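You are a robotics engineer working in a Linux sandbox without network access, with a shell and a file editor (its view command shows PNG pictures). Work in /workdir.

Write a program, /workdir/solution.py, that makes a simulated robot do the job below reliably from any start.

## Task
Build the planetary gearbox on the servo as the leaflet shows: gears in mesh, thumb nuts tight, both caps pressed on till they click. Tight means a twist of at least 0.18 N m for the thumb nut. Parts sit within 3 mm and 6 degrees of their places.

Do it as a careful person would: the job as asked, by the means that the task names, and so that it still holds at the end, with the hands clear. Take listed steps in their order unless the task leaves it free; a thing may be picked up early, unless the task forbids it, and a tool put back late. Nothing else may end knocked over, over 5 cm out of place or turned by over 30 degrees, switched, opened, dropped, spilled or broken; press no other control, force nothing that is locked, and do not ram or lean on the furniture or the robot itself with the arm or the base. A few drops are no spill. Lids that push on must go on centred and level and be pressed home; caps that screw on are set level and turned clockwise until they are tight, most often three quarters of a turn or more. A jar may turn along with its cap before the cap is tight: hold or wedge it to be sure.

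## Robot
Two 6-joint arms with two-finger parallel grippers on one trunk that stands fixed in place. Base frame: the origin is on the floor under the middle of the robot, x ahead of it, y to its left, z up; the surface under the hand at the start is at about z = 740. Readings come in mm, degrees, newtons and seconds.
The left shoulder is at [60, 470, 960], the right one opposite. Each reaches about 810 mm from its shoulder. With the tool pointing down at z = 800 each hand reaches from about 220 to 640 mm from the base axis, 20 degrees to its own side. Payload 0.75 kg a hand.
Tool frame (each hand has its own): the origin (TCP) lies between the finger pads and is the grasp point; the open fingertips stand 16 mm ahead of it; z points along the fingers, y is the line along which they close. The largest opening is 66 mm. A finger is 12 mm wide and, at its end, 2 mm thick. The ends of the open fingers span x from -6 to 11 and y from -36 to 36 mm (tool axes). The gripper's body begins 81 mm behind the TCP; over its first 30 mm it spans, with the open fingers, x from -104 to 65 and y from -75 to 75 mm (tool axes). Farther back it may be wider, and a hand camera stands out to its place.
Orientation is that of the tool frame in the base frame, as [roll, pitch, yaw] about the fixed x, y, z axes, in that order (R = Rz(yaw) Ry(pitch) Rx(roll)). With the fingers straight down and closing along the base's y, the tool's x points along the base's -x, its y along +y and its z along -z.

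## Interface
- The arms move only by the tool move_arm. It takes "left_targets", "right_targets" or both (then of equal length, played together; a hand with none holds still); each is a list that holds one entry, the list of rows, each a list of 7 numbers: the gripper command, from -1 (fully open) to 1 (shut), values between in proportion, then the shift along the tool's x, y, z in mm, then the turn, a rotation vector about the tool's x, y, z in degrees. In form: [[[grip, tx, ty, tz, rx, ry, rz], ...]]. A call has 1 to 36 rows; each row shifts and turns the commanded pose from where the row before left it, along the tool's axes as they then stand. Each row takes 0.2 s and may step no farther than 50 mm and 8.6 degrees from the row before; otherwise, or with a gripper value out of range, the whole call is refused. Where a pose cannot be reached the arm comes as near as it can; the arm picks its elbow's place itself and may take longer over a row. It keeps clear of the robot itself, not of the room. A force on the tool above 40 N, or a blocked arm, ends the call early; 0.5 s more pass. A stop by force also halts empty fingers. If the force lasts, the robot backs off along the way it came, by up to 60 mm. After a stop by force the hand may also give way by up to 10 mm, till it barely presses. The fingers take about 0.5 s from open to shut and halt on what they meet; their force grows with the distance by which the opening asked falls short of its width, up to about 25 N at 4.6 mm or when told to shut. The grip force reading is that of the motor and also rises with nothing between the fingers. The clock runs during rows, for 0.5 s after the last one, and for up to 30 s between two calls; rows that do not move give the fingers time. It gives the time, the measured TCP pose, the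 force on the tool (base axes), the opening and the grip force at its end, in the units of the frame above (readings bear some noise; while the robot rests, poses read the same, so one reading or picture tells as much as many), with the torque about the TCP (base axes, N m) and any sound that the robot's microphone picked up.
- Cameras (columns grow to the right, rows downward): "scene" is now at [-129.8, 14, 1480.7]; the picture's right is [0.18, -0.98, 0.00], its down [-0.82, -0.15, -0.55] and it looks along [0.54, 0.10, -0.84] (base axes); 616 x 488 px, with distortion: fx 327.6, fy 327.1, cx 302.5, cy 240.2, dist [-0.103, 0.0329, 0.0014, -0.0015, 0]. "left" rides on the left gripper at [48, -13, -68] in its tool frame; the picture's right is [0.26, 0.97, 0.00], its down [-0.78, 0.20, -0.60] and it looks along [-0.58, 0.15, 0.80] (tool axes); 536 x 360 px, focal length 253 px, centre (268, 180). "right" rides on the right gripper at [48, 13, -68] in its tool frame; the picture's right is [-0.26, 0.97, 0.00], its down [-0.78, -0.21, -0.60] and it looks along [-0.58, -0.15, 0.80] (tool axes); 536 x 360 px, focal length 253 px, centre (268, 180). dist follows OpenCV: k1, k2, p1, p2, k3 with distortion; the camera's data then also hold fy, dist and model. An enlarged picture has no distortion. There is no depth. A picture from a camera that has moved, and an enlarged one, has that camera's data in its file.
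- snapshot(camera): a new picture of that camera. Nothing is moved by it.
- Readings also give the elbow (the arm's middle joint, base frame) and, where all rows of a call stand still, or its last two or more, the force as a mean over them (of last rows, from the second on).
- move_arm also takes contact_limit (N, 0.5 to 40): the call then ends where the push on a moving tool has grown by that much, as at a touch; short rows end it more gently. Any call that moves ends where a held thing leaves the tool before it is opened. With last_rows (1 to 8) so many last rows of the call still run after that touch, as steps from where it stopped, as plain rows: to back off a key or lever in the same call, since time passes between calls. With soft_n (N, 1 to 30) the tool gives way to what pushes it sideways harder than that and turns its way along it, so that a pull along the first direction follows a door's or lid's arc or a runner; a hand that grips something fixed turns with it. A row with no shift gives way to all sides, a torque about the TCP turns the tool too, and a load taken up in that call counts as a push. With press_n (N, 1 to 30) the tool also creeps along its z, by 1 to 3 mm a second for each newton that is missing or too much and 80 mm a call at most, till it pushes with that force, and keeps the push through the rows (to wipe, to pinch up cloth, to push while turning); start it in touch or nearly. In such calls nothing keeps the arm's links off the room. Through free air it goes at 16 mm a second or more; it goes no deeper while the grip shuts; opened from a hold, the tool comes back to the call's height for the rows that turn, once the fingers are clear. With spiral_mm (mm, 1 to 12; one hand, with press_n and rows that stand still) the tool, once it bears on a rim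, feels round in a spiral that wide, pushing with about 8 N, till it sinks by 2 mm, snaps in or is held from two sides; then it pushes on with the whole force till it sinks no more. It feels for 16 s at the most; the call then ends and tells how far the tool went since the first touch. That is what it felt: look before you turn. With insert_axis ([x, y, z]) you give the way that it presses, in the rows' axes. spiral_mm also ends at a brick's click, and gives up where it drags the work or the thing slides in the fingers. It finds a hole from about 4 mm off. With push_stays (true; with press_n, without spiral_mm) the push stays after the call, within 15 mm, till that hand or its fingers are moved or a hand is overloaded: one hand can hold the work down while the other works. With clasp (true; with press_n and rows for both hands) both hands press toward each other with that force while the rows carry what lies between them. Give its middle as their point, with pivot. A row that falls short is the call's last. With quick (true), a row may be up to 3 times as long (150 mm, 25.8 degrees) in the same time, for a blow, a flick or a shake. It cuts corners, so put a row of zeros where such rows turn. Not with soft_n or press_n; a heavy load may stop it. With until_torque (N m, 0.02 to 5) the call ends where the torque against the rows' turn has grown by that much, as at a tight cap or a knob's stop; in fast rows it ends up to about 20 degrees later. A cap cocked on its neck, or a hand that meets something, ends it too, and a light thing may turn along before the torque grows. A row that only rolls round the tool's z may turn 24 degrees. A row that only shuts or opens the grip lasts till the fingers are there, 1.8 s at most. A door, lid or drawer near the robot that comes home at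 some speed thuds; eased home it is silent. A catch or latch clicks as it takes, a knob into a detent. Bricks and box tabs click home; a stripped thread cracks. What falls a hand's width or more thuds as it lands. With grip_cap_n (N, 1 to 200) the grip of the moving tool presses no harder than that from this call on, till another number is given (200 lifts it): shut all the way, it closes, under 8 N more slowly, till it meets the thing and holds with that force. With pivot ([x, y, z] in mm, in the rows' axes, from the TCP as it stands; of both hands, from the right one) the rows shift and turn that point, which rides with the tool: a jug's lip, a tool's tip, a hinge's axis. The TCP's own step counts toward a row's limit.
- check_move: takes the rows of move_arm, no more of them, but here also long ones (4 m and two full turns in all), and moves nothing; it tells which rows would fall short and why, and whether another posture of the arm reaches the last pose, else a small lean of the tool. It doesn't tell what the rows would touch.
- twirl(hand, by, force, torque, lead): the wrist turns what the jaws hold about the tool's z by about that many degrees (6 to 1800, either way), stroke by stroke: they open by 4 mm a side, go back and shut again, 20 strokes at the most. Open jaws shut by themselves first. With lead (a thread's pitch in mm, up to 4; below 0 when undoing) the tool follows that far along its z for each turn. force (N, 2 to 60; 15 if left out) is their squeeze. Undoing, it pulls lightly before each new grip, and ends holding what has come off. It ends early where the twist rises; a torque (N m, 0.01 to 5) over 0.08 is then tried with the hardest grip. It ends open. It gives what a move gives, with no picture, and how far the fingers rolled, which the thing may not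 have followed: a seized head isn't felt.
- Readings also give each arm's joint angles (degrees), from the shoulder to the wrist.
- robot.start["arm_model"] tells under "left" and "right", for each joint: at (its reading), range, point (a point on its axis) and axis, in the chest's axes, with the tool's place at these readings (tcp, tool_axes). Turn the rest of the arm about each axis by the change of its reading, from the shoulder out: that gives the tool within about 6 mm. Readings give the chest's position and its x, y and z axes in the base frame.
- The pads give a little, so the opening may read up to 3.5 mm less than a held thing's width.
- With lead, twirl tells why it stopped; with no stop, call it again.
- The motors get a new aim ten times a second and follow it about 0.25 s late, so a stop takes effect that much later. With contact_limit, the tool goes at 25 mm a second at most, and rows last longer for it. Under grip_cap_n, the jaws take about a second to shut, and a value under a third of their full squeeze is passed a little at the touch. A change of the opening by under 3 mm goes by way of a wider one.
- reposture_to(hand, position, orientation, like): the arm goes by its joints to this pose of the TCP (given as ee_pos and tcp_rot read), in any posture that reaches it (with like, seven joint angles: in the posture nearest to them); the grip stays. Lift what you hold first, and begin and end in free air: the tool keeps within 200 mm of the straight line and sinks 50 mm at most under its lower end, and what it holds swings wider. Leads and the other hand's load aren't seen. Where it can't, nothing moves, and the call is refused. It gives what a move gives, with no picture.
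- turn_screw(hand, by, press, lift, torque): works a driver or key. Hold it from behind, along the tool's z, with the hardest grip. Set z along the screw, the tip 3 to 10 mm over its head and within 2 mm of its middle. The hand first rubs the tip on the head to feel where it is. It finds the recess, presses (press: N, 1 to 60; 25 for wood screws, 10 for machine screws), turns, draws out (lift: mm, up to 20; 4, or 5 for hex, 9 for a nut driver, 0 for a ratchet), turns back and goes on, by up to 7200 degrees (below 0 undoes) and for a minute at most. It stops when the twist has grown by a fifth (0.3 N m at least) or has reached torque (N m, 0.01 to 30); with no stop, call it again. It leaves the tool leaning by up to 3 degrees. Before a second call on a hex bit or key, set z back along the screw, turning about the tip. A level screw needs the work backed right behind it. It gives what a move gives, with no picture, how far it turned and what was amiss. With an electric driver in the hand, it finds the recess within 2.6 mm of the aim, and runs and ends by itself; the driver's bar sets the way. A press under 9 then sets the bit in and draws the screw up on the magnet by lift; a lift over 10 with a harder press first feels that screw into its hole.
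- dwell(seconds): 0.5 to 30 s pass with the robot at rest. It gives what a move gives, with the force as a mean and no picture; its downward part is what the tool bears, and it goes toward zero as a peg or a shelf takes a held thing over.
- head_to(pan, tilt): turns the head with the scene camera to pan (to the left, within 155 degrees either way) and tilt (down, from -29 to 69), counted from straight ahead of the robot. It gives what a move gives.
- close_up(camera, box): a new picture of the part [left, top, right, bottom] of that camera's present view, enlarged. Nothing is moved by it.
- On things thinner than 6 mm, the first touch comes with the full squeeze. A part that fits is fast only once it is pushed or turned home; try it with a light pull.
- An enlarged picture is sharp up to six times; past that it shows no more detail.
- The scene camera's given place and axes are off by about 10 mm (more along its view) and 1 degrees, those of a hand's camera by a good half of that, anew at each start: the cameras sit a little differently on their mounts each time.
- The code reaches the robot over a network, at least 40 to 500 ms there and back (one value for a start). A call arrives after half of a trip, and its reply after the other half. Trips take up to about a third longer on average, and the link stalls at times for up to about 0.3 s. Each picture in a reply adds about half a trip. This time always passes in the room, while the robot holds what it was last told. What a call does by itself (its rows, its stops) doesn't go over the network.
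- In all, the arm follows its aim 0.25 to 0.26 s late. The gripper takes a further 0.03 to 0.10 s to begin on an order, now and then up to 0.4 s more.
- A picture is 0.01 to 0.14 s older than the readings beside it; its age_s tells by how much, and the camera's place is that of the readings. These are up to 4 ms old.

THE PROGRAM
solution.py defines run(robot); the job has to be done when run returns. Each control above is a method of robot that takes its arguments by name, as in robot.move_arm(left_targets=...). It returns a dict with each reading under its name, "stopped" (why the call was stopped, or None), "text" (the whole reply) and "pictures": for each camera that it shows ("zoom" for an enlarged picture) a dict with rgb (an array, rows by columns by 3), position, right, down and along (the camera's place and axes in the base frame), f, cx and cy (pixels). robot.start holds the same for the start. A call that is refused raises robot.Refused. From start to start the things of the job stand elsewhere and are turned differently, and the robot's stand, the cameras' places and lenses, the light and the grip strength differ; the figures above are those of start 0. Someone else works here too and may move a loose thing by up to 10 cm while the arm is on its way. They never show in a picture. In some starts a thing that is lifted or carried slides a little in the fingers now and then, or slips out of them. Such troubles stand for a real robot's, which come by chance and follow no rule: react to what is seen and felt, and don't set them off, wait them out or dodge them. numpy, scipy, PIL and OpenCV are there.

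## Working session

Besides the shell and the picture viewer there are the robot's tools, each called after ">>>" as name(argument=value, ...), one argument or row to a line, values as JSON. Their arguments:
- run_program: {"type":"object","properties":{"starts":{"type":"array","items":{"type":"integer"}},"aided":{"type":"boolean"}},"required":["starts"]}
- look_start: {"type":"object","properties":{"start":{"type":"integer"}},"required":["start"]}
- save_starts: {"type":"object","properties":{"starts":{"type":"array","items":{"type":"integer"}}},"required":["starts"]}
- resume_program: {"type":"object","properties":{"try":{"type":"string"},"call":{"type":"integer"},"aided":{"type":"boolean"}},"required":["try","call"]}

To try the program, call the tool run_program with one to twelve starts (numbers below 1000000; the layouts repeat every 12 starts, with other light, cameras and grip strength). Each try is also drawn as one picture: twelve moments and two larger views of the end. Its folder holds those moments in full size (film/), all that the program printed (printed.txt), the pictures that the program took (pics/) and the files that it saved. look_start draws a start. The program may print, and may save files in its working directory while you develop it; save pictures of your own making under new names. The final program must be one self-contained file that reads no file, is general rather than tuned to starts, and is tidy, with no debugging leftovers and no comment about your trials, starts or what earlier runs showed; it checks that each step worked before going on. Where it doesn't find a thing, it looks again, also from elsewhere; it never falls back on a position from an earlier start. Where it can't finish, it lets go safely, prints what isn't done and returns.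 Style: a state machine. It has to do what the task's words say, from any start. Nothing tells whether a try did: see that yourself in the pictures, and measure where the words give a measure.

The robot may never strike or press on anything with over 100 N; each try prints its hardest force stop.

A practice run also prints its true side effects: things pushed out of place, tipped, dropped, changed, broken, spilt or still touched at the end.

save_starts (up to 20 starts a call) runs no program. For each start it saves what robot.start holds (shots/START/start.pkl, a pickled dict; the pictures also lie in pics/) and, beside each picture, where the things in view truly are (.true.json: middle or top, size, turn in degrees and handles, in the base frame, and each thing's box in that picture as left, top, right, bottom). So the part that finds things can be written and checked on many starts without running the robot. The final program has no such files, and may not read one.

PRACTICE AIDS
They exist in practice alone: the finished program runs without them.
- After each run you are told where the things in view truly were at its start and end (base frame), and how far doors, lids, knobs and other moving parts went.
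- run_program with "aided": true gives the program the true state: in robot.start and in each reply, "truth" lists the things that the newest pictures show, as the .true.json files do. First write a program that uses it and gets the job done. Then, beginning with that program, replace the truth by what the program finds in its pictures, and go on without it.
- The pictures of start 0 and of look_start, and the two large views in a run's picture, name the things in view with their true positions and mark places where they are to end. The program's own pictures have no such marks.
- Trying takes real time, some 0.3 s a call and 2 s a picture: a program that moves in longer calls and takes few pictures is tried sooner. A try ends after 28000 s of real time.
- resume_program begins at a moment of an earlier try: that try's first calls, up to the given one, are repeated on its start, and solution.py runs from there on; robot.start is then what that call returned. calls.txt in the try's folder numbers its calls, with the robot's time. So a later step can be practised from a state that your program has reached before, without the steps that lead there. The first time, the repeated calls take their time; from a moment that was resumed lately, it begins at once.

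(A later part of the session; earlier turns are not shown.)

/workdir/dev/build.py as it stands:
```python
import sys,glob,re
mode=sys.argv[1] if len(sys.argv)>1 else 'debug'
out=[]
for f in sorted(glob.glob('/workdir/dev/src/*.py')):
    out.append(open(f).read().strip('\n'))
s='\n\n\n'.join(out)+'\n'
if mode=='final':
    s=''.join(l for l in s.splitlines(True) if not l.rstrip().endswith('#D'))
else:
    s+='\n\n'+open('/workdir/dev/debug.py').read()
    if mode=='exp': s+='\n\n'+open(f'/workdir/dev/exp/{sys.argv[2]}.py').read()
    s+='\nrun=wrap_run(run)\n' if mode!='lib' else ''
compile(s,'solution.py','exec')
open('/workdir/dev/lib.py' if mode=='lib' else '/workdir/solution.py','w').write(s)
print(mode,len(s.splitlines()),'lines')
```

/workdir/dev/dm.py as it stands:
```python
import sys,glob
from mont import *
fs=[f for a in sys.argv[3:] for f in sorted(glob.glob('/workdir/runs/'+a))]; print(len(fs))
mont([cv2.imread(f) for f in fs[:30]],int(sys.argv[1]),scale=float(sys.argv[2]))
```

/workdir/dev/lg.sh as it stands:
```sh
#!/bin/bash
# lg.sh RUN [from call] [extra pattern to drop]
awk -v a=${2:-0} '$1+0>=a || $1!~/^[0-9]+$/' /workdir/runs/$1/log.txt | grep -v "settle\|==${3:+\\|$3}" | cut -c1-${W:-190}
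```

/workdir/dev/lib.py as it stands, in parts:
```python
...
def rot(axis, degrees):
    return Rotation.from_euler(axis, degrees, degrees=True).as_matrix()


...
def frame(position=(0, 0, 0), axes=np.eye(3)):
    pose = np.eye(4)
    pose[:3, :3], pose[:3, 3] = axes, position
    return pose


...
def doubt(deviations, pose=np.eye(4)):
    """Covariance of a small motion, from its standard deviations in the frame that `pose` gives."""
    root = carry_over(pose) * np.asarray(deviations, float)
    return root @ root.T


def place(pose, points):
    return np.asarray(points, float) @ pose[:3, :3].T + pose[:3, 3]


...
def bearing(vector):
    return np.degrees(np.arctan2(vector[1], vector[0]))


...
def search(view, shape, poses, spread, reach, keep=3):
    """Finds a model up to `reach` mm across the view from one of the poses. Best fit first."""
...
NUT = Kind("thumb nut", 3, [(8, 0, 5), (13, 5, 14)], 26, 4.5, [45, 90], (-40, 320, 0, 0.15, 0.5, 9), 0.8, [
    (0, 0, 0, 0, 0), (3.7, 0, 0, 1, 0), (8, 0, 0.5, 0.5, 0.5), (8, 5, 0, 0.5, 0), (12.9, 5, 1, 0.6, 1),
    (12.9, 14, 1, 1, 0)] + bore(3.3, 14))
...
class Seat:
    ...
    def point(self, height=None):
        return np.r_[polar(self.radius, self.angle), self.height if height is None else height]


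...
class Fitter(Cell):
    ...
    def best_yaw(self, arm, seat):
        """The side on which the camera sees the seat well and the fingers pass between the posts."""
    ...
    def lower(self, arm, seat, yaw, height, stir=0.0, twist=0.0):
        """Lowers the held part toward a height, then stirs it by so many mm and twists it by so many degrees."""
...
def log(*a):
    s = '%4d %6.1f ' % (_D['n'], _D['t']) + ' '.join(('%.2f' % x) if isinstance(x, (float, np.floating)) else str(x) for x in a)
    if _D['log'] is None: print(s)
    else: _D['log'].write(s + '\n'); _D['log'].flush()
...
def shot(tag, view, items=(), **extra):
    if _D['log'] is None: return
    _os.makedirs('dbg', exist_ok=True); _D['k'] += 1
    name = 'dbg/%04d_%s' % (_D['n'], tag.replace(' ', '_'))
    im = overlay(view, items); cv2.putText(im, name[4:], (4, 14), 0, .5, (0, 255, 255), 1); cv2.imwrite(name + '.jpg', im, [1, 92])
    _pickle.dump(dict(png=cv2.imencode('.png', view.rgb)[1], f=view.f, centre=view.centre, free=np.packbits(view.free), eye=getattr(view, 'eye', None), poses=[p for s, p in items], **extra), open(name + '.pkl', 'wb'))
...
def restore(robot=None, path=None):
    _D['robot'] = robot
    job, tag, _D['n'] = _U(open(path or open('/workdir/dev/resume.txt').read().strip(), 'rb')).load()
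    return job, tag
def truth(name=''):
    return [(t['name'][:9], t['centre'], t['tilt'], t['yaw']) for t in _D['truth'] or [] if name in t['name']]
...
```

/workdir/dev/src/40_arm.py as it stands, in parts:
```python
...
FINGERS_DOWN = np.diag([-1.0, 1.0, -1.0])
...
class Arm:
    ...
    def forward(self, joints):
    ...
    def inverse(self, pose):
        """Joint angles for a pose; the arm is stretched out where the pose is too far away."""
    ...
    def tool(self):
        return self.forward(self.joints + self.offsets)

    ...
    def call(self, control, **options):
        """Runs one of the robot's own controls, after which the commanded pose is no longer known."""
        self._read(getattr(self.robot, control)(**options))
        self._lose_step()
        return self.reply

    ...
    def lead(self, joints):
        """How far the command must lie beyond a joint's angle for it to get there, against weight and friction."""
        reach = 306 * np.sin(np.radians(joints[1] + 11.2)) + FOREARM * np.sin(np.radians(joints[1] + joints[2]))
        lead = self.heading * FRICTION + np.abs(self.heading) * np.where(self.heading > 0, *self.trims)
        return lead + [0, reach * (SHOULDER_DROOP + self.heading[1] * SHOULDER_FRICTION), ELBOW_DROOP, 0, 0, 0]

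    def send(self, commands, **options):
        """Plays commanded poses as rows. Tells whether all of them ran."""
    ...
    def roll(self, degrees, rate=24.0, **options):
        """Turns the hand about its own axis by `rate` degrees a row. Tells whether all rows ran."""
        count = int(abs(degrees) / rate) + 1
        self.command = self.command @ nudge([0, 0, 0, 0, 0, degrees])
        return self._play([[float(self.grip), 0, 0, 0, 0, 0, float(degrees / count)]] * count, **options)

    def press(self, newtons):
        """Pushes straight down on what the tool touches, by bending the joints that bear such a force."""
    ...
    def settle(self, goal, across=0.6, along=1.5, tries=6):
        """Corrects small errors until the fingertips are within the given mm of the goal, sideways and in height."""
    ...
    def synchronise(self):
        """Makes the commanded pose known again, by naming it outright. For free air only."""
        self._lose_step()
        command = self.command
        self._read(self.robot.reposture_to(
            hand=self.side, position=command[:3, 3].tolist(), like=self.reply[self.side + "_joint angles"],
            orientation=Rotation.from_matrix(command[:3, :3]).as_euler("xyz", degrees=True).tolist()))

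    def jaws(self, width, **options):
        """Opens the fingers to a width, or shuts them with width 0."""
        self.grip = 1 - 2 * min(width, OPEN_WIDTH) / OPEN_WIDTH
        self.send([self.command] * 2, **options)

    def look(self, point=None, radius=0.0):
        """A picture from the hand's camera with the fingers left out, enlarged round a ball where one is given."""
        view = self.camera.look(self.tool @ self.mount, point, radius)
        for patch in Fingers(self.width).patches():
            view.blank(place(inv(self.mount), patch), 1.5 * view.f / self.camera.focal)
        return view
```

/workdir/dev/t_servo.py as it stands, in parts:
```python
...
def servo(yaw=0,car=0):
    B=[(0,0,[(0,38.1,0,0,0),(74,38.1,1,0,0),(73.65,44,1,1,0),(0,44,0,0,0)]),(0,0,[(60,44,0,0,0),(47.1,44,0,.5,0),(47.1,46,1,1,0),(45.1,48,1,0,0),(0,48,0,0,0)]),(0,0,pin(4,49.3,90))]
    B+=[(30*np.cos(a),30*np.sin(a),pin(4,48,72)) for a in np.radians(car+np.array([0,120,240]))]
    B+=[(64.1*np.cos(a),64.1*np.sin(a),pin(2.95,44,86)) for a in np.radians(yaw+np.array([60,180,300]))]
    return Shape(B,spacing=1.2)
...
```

```bash
cd /workdir/dev; cat > exp/e9.py <<'EOF'
def run(robot):
    c,tag=restore(robot); L=c.left; L.sounds=[]; seat=c.todo[0]; yaw=c.best_yaw(L,seat)
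    nut=lambda: [t for t in truth('nut') if t[1][2]>800]+truth('servo')
    c.lower(L,seat,yaw,86); c.lower(L,seat,yaw,84)
    height=84.5
    for k,by in enumerate((1500,900,200)):
        r=L.call('twirl',hand='left',by=by,force=15,torque=0.27,lead=1.0)
        log('tool',(inv(c.servo)@L.tool)[:3,3]-seat.point(20.5),L.width,L.joints,L.twist)
        rolled=float([l for l in r['text'].splitlines() if l.startswith('fingers rolled')][0].split(':')[1]); height-=rolled/360
        L.command=L.forward(L.joints+L.lead(L.joints)); L.synchronise(); L.jaws(40)
        prior=c.servo@frame(seat.point(height))
        v=L.look(place(prior,(0,0,7)),35)
        fit=search(v,NUT.shape,[inv(v.eye)@prior],doubt([4,4,1,.5,.5,1]),8)[0]; shot('nut',v,[(NUT.shape,fit.pose)])
        seen=v.eye@fit.pose; log(height,fit.score,(inv(prior)@seen)[:3,3],nut())
        goal=frame(seen[:3,3]+(0,0,20),rot('z',bearing((L.tool[:3,:3]@FINGERS_DOWN)[:,0]))@FINGERS_DOWN)
        L.settle(goal,.8,1.2,4); L.jaws(0); log('grip',L.width,L.force)
EOF
python3 build.py exp e9
```

```text
exp 1772 lines
```

>>> resume_program(
  try="016_start0",
  call=490,
  aided=true,
)

```text
start 0: the program ran to its end; ended at 1053 s after 22 calls; force stops 0; side effects: gb nut1 is still touched; picture: runs/019_start0/film.png
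truly, at the start (base frame, mm): gearbox servo middle [540.0, 120.0, 794.0], turned -90.0 degrees; ring gear middle [594.0, 287.0, 758.0], turned -74.0 degrees; flanged bush middle [575.0, 384.0, 760.0], turned 61.0 degrees; planet gear middle [661.0, 434.0, 760.0], turned 39.0 degrees; flanged bush middle [401.0, 37.0, 760.0], turned 143.0 degrees; planet gear middle [503.0, 389.0, 760.0], turned -86.0 degrees; flanged bush middle [419.0, 191.0, 760.0], turned 179.0 degrees; planet gear middle [301.0, 177.0, 751.0], turned 35.0 degrees; sun gear middle [331.0, 268.0, 755.0], turned 149.0 degrees; spacer sleeve middle [334.0, -185.0, 755.0], turned -152.0 degrees; spacer sleeve middle [324.0, 46.0, 755.0], turned 76.0 degrees; spacer sleeve middle [405.0, -172.0, 764.0], turned -119.0 degrees; gearbox cover middle [609.0, -134.0, 760.0], turned -93.0 degrees; magnet cap middle [355.0, 209.0, 747.0], turned -4.0 degrees; thumb nut middle [481.0, 308.0, 756.0], turned 139.0 degrees; thumb nut middle [348.0, -45.0, 747.0], turned 89.0 degrees
truly, at the end (base frame, mm): gearbox servo middle [468.0, 178.0, 794.0], turned -66.0 degrees; ring gear middle [468.0, 177.0, 802.0], turned -39.0 degrees; flanged bush middle [444.0, 195.0, 808.0], turned -142.0 degrees; planet gear middle [465.0, 148.0, 809.0], turned -93.0 degrees; planet gear middle [495.0, 190.0, 809.0], turned -62.0 degrees; flanged bush middle [495.0, 190.0, 808.0], turned -122.0 degrees; planet gear middle [444.0, 195.0, 809.0], turned -152.0 degrees; sun gear middle [468.0, 178.0, 813.0], turned 156.0 degrees; spacer sleeve middle [410.0, 152.0, 808.0], turned 125.0 degrees; spacer sleeve middle [474.0, 241.0, 808.0], turned -142.0 degrees; spacer sleeve middle [520.0, 141.0, 808.0], turned -80.0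 degrees; gearbox cover middle [603.0, -138.0, 760.0], turned -95.0 degrees; magnet cap middle [468.0, 178.0, 836.0], turned -51.0 degrees; thumb nut middle [482.0, 306.0, 756.0], turned 140.0 degrees; thumb nut middle [475.0, 241.0, 834.0], turned -117.0 degrees; thumb nut middle [443.0, -104.0, 756.0], turned -1.0 degrees
```

```bash
cd /workdir/dev; W=230 ./lg.sh 019_start0; python3 dm.py 4 0.7 '019_start0/dbg/*nut.jpg'
```

```text
 491  869.8 lower thumb nut 86 0.00 foot [-0.73  1.23 85.06] lean 0.38 [-1.1  0.6  3.9] 24.60
 492  871.1 lower thumb nut 84 0.00 foot [-0.63  1.21 85.06] lean 0.35 [-1.7  0.7  7.7] 24.60
 493  933.6   >> twirl fingers rolled: 1150.0 | strokes: 7
 493  933.6 tool [ 0.07  1.32 80.96] 39.60 [  28.04   36.93   75.16    3.54   68.3  -152.25] 0.01
 496  935.7 81.31 0.74 [0.08 1.69 0.06] [('thumb nut', [501.0, 223.0, 837.0], 0, 164.0), ('gearbox s', [476.0, 165.0, 794.0], 0, -83.0)]
 499  939.7 grip 23.90 [-0.4  0.3  1.3]
 500  997.8   >> twirl fingers rolled: 900.0 | strokes: 6
 500  997.8 tool [-1.47  4.16 81.79] 38.60 [  27.31   36.25   76.22    5.05   67.84 -151.74] -0.04
 503 1000.4 78.81 0.71 [-1.97  5.22  0.01] [('thumb nut', [498.0, 227.0, 834.0], 0, -14.0), ('gearbox s', [475.0, 167.0, 794.0], 0, -81.0)]
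 506 1004.4 grip 24.40 [ 1.9 -2.9 -1.1]
 507 1047.8   >> twirl fingers rolled: 180.0 | strokes: 3 | stopped: the grip shut on nothing
 507 1047.8 tool [ 2.33  6.56 73.09] 0.10 [26.78 35.49 79.41  5.22 62.64 10.31] -0.01
 510 1050.4 78.31 0.16 [-6.77  8.14 -0.43] [('thumb nut', [480.0, 239.0, 834.0], 0, -119.0), ('gearbox s', [470.0, 176.0, 794.0], 0, -69.0)]
 512 1053.3 grip 0.20 [ 5.8 -1.5 -1.8]
 512 1053.3 real 432 s, cpu 0 s
3
```

```bash
cd /workdir/dev; cat > exp/e9.py <<'EOF'
def run(robot):
    c,tag=restore(robot); L=c.left; L.sounds=[]; seat=c.todo[0]; yaw=c.best_yaw(L,seat)
    nut=lambda: [t for t in truth('nut') if t[1][2]>800]+truth('servo')
    c.lower(L,seat,yaw,86); c.lower(L,seat,yaw,84)
    axis=place(L.tool@L.held.pose,(0,0,0))
    st=dict(height=84.5,axis=axis)
    def regrip(roll,dx=0):
        L.jaws(36)
        if not L.heading.any() : L.synchronise()
        L.roll(L.joints[5]-roll)
        prior=frame(np.r_[st['axis'][:2],c.servo[2,3]+st['height']])
        v=L.look(place(prior,(0,0,7)),35)
        fit=search(v,NUT.shape,[inv(v.eye)@prior],doubt([4,4,.3,.3,.3,1]),6)[0]; shot('nut',v,[(NUT.shape,fit.pose)])
        seen=v.eye@fit.pose; log(st['height'],fit.score,(inv(prior)@seen)[:3,3],nut()); st['axis']=seen[:3,3]
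        goal=frame(seen[:3,3]+(0,0,19.5),rot('z',bearing((L.tool[:3,:3]@FINGERS_DOWN)[:,0]))@FINGERS_DOWN)@frame((-dx,0,0))
        L.settle(goal,1.0,1.3,3); L.jaws(0); log('grip',L.width,L.force,L.twist,place(inv(L.tool),seen[:3,3]))
    for k in range(9):
        q=L.joints[5]
        ok=L.roll(q+160,24 if k<6 else 8,until_torque=0.12)
        log('stroke',k,ok,q-L.joints[5],'twist',L.twist,L.force,L.width)
        st['height']=max(st['height']-(q-L.joints[5])/360,78.5)
        regrip(160 if ok else 0,0 if ok else 1)
        if not ok: break
    for rep in range(2):
        if rep: L.press(8); log('pressed',L.force)
        for k in range(9):
            L.roll(3,3); L.send([L.command]*2)
            log('step',k,'twist',L.twist,'defl',L.joints[5]-L.inverse(L.command)[5],'q',L.joints[5],L.force,L.width)
            if k%3==2: L.look(place(c.servo,seat.point(90)),80); log(nut())
        L.roll(-4); L.press(0)
        regrip(0,1)
EOF
python3 build.py exp e9
```

```text
exp 1787 lines
```

>>> resume_program(
  try="016_start0",
  call=490,
  aided=true,
)

```text
start 0: the program ran to its end; ended at 1028 s after 113 calls; force stops 0; side effects: gb nut1 is still touched; picture: runs/020_start0/film.png
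truly, at the start (base frame, mm): gearbox servo middle [540.0, 120.0, 794.0], turned -90.0 degrees; ring gear middle [594.0, 287.0, 758.0], turned -74.0 degrees; flanged bush middle [575.0, 384.0, 760.0], turned 61.0 degrees; planet gear middle [661.0, 434.0, 760.0], turned 39.0 degrees; flanged bush middle [401.0, 37.0, 760.0], turned 143.0 degrees; planet gear middle [503.0, 389.0, 760.0], turned -86.0 degrees; flanged bush middle [419.0, 191.0, 760.0], turned 179.0 degrees; planet gear middle [301.0, 177.0, 751.0], turned 35.0 degrees; sun gear middle [331.0, 268.0, 755.0], turned 149.0 degrees; spacer sleeve middle [334.0, -185.0, 755.0], turned -152.0 degrees; spacer sleeve middle [324.0, 46.0, 755.0], turned 76.0 degrees; spacer sleeve middle [405.0, -172.0, 764.0], turned -119.0 degrees; gearbox cover middle [609.0, -134.0, 760.0], turned -93.0 degrees; magnet cap middle [355.0, 209.0, 747.0], turned -4.0 degrees; thumb nut middle [481.0, 308.0, 756.0], turned 139.0 degrees; thumb nut middle [348.0, -45.0, 747.0], turned 89.0 degrees
truly, at the end (base frame, mm): gearbox servo middle [475.0, 168.0, 794.0], turned -82.0 degrees; ring gear middle [475.0, 168.0, 802.0], turned -55.0 degrees; flanged bush middle [457.0, 191.0, 808.0], turned -157.0 degrees; planet gear middle [464.0, 140.0, 809.0], turned -109.0 degrees; planet gear middle [505.0, 172.0, 809.0], turned -77.0 degrees; planet gear middle [457.0, 191.0, 809.0], turned -168.0 degrees; sun gear middle [475.0, 168.0, 813.0], turned 140.0 degrees; spacer sleeve middle [412.0, 158.0, 808.0], turned 109.0 degrees; spacer sleeve middle [499.0, 227.0, 808.0], turned -159.0 degrees; spacer sleeve middle [515.0, 118.0, 808.0], turned -96.0 degrees; gearbox cover middle [604.0, -137.0, 760.0], turned -96.0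 degrees; magnet cap middle [475.0, 168.0, 836.0], turned -67.0 degrees; thumb nut middle [483.0, 307.0, 756.0], turned 139.0 degrees; thumb nut middle [499.0, 227.0, 834.0], turned -145.0 degrees; thumb nut middle [444.0, -102.0, 756.0], turned -1.0 degrees; encoder cap middle [288.0, -40.0, 748.0], turned -41.0 degrees
```

```bash
cd /workdir/dev; W=200 ./lg.sh 020_start0
```

```text
 491  869.8 lower thumb nut 86 0.00 foot [-0.73  1.23 85.06] lean 0.38 [-1.1  0.6  3.9] 24.60
 492  871.1 lower thumb nut 84 0.00 foot [-0.63  1.22 85.06] lean 0.37 [-3.6  1.4  6.4] 24.60
 493  874.0 stroke 0 True 255.43 twist 0.01 [-2.8  1.4  7.1] 24.60
 496  878.8 83.79 0.71 [ 0.2  -0.19  0.05] [('thumb nut', [500.0, 223.0, 839.0], 0, -43.0), ('gearbox s', [475.0, 164.0, 794.0], 0, -83.0)]
 498  881.7 grip 24.60 [ 3.4 -1.9  0.2] 0.02 [-0.22 -0.15 19.24]
 499  885.7 stroke 1 True 318.36 twist -0.02 [ 0.4 -0.9 -0.2] 24.30
 502  890.6 82.91 0.71 [-0.83  0.89  0.01] [('thumb nut', [499.0, 224.0, 838.0], 0, 4.0), ('gearbox s', [475.0, 165.0, 794.0], 0, -83.0)]
 505  894.5 grip 24.30 [ 0.9 -0.3 -0.3] 0.01 [ 0.46 -0.04 19.02]
 506  898.0 stroke 2 True 319.41 twist -0.03 [ 1.  -0.7 -1.7] 24.20
 509  902.9 82.02 0.68 [0.07 0.26 0.09] [('thumb nut', [499.0, 224.0, 837.0], 0, 43.0), ('gearbox s', [475.0, 165.0, 794.0], 0, -83.0)]
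 513  908.0 grip 24.90 [-0.8  0.9  5.7] 0.01 [-1.8  -0.18 20.58]
 514  911.9 stroke 3 True 319.87 twist -0.02 [ 1.9 -1.3  0.9] 24.90
 517  916.8 81.13 0.69 [ 0.31  0.73 -0.06] [('thumb nut', [500.0, 224.0, 837.0], 0, 84.0), ('gearbox s', [475.0, 165.0, 794.0], 0, -83.0)]
 521  921.8 grip 24.10 [ 5.8 -2.   0. ] 0.02 [-0.88 -0.13 19.97]
 522  925.4 stroke 4 True 319.03 twist -0.03 [ 3.4 -0.8 -0.9] 24.10
 525  930.2 80.24 0.68 [-1.31  1.58  0.14] [('thumb nut', [498.0, 226.0, 836.0], 0, 127.0), ('gearbox s', [475.0, 167.0, 794.0], 0, -82.0)]
 527  933.0 grip 24.80 [-3.4  2.   3.8] -0.04 [ 0.14 -0.05 18.53]
 528  936.7 stroke 5 True 318.89 twist -0.02 [-1.1  0.5 -0.3] 24.80
 531  941.5 79.36 0.69 [-0.05 -0.14  0.16] [('thumb nut', [499.0, 226.0, 835.0], 0, 167.0), ('gearbox s', [475.0, 167.0, 794.0], 0, -82.0)]
 534  945.5 grip 24.80 [ 2.7 -1.9  0.6] -0.00 [ 0.1   0.08 20.79]
 536  956.0   >> move_arm stopped in row 4 (left hand): the torque grew by the amount asked; the commanded pose is now the measured one
 536  956.0 stroke 6 False 315.84 twist 0.12 [ 1.   0.4 -0.3] 24.10
 540  960.4 78.50 0.69 [-1.25  1.25 -0.04] [('thumb nut', [498.0, 227.0, 834.0], 0, -138.0), ('gearbox s', [475.0, 167.0, 794.0], 0, -81.0)]
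 542  963.2 grip 24.30 [-1.1  1.8  3.5] 0.08 [ 0.09 -0.15 19.33]
 544  965.5 step 0 twist -0.07 defl 0.57 q -2.43 [-0.8  0.9  4.6] 24.20
 546  967.7 step 1 twist -0.11 defl 1.41 q -4.58 [-2.6  2.3  4. ] 24.30
 548  970.0 step 2 twist -0.26 defl 2.03 q -6.97 [-1.7  1.8  4.1] 24.40
 549  970.0 [('thumb nut', [498.0, 227.0, 834.0], 0, -138.0), ('gearbox s', [475.0, 167.0, 794.0], 0, -81.0)]
 551  972.5 step 3 twist -0.24 defl 2.03 q -9.97 [-2.1  1.1  2.9] 24.40
 553  974.8 step 4 twist -0.23 defl 1.72 q -13.28 [-1.7  1.8  2.9] 24.40
 555  977.0 step 5 twist -0.25 defl 2.33 q -15.66 [-2.1  1.5  3.7] 24.50
 556  977.0 [('thumb nut', [498.0, 227.0, 834.0], 0, -144.0), ('gearbox s', [475.0, 167.0, 794.0], 0, -81.0)]
 558  979.6 step 6 twist -0.30 defl 1.82 q -19.18 [-4.9  2.5  3.5] 24.50
 560  981.9 step 7 twist -0.24 defl 1.87 q -22.13 [-4.5  2.4  1.6] 24.90
 562  984.1 step 8 twist -0.22 defl 1.66 q -25.34 [-1.3  1.9  7.2] 24.80
 563  984.1 [('thumb nut', [499.0, 227.0, 834.0], 0, -145.0), ('gearbox s', [475.0, 167.0, 794.0], 0, -82.0)]
 568  989.6 78.50 0.74 [ 1.52 -0.62 -0.02] [('thumb nut', [499.0, 227.0, 834.0], 0, -145.0), ('gearbox s', [475.0, 167.0, 794.0], 0, -82.0)]
 572  994.7 grip 24.90 [ 1.4 -0.6  0.3] 0.07 [ 1.65 -0.4  20.96]
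 573  996.6 pressed [ 6.2 -2.7 11.2]
 575  998.8 step 0 twist 0.09 defl 0.11 q -3.11 [ 6.5 -2.7 11.5] 24.80
 577 1001.1 step 1 twist 0.12 defl 0.17 q -6.04 [ 4.  -1.4  9.3] 24.20
 579 1003.4 step 2 twist 0.01 defl 0.41 q -8.81 [ 4.  -3.1 10.5] 24.10
 580 1003.4 [('thumb nut', [499.0, 227.0, 834.0], 0, -145.0), ('gearbox s', [475.0, 168.0, 794.0], 0, -82.0)]
 582 1006.0 step 3 twist -0.03 defl 0.83 q -11.38 [ 1.5 -1.9  8.8] 24.30
 584 1008.2 step 4 twist -0.08 defl 0.99 q -14.23 [ 3.9 -2.5  9.5] 24.20
 586 1010.5 step 5 twist -0.10 defl 1.35 q -16.87 [ 2.8 -1.6 10.3] 24.20
 587 1010.5 [('thumb nut', [499.0, 227.0, 834.0], 0, -145.0), ('gearbox s', [475.0, 168.0, 794.0], 0, -82.0)]
 589 1013.0 step 6 twist -0.12 defl 1.37 q -19.85 [-0.3  0.   8. ] 24.20
 591 1015.3 step 7 twist 0.02 defl 0.42 q -23.80 [-0.7  1.3  9.2] 24.20
 593 1017.5 step 8 twist -0.24 defl 1.85 q -25.37 [-0.6  0.5 10.4] 24.10
 594 1017.5 [('thumb nut', [499.0, 227.0, 834.0], 0, -145.0), ('gearbox s', [475.0, 168.0, 794.0], 0, -82.0)]
 599 1023.2 78.50 0.74 [-0.54  0.74 -0.18] [('thumb nut', [499.0, 227.0, 834.0], 0, -145.0), ('gearbox s', [475.0, 168.0, 794.0], 0, -82.0)]
 603 1028.3 grip 24.90 [-3.8  2.3  2.9] 0.02 [-0.12  0.16 17.77]
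 603 1028.3 real 369 s, cpu 1 s
```

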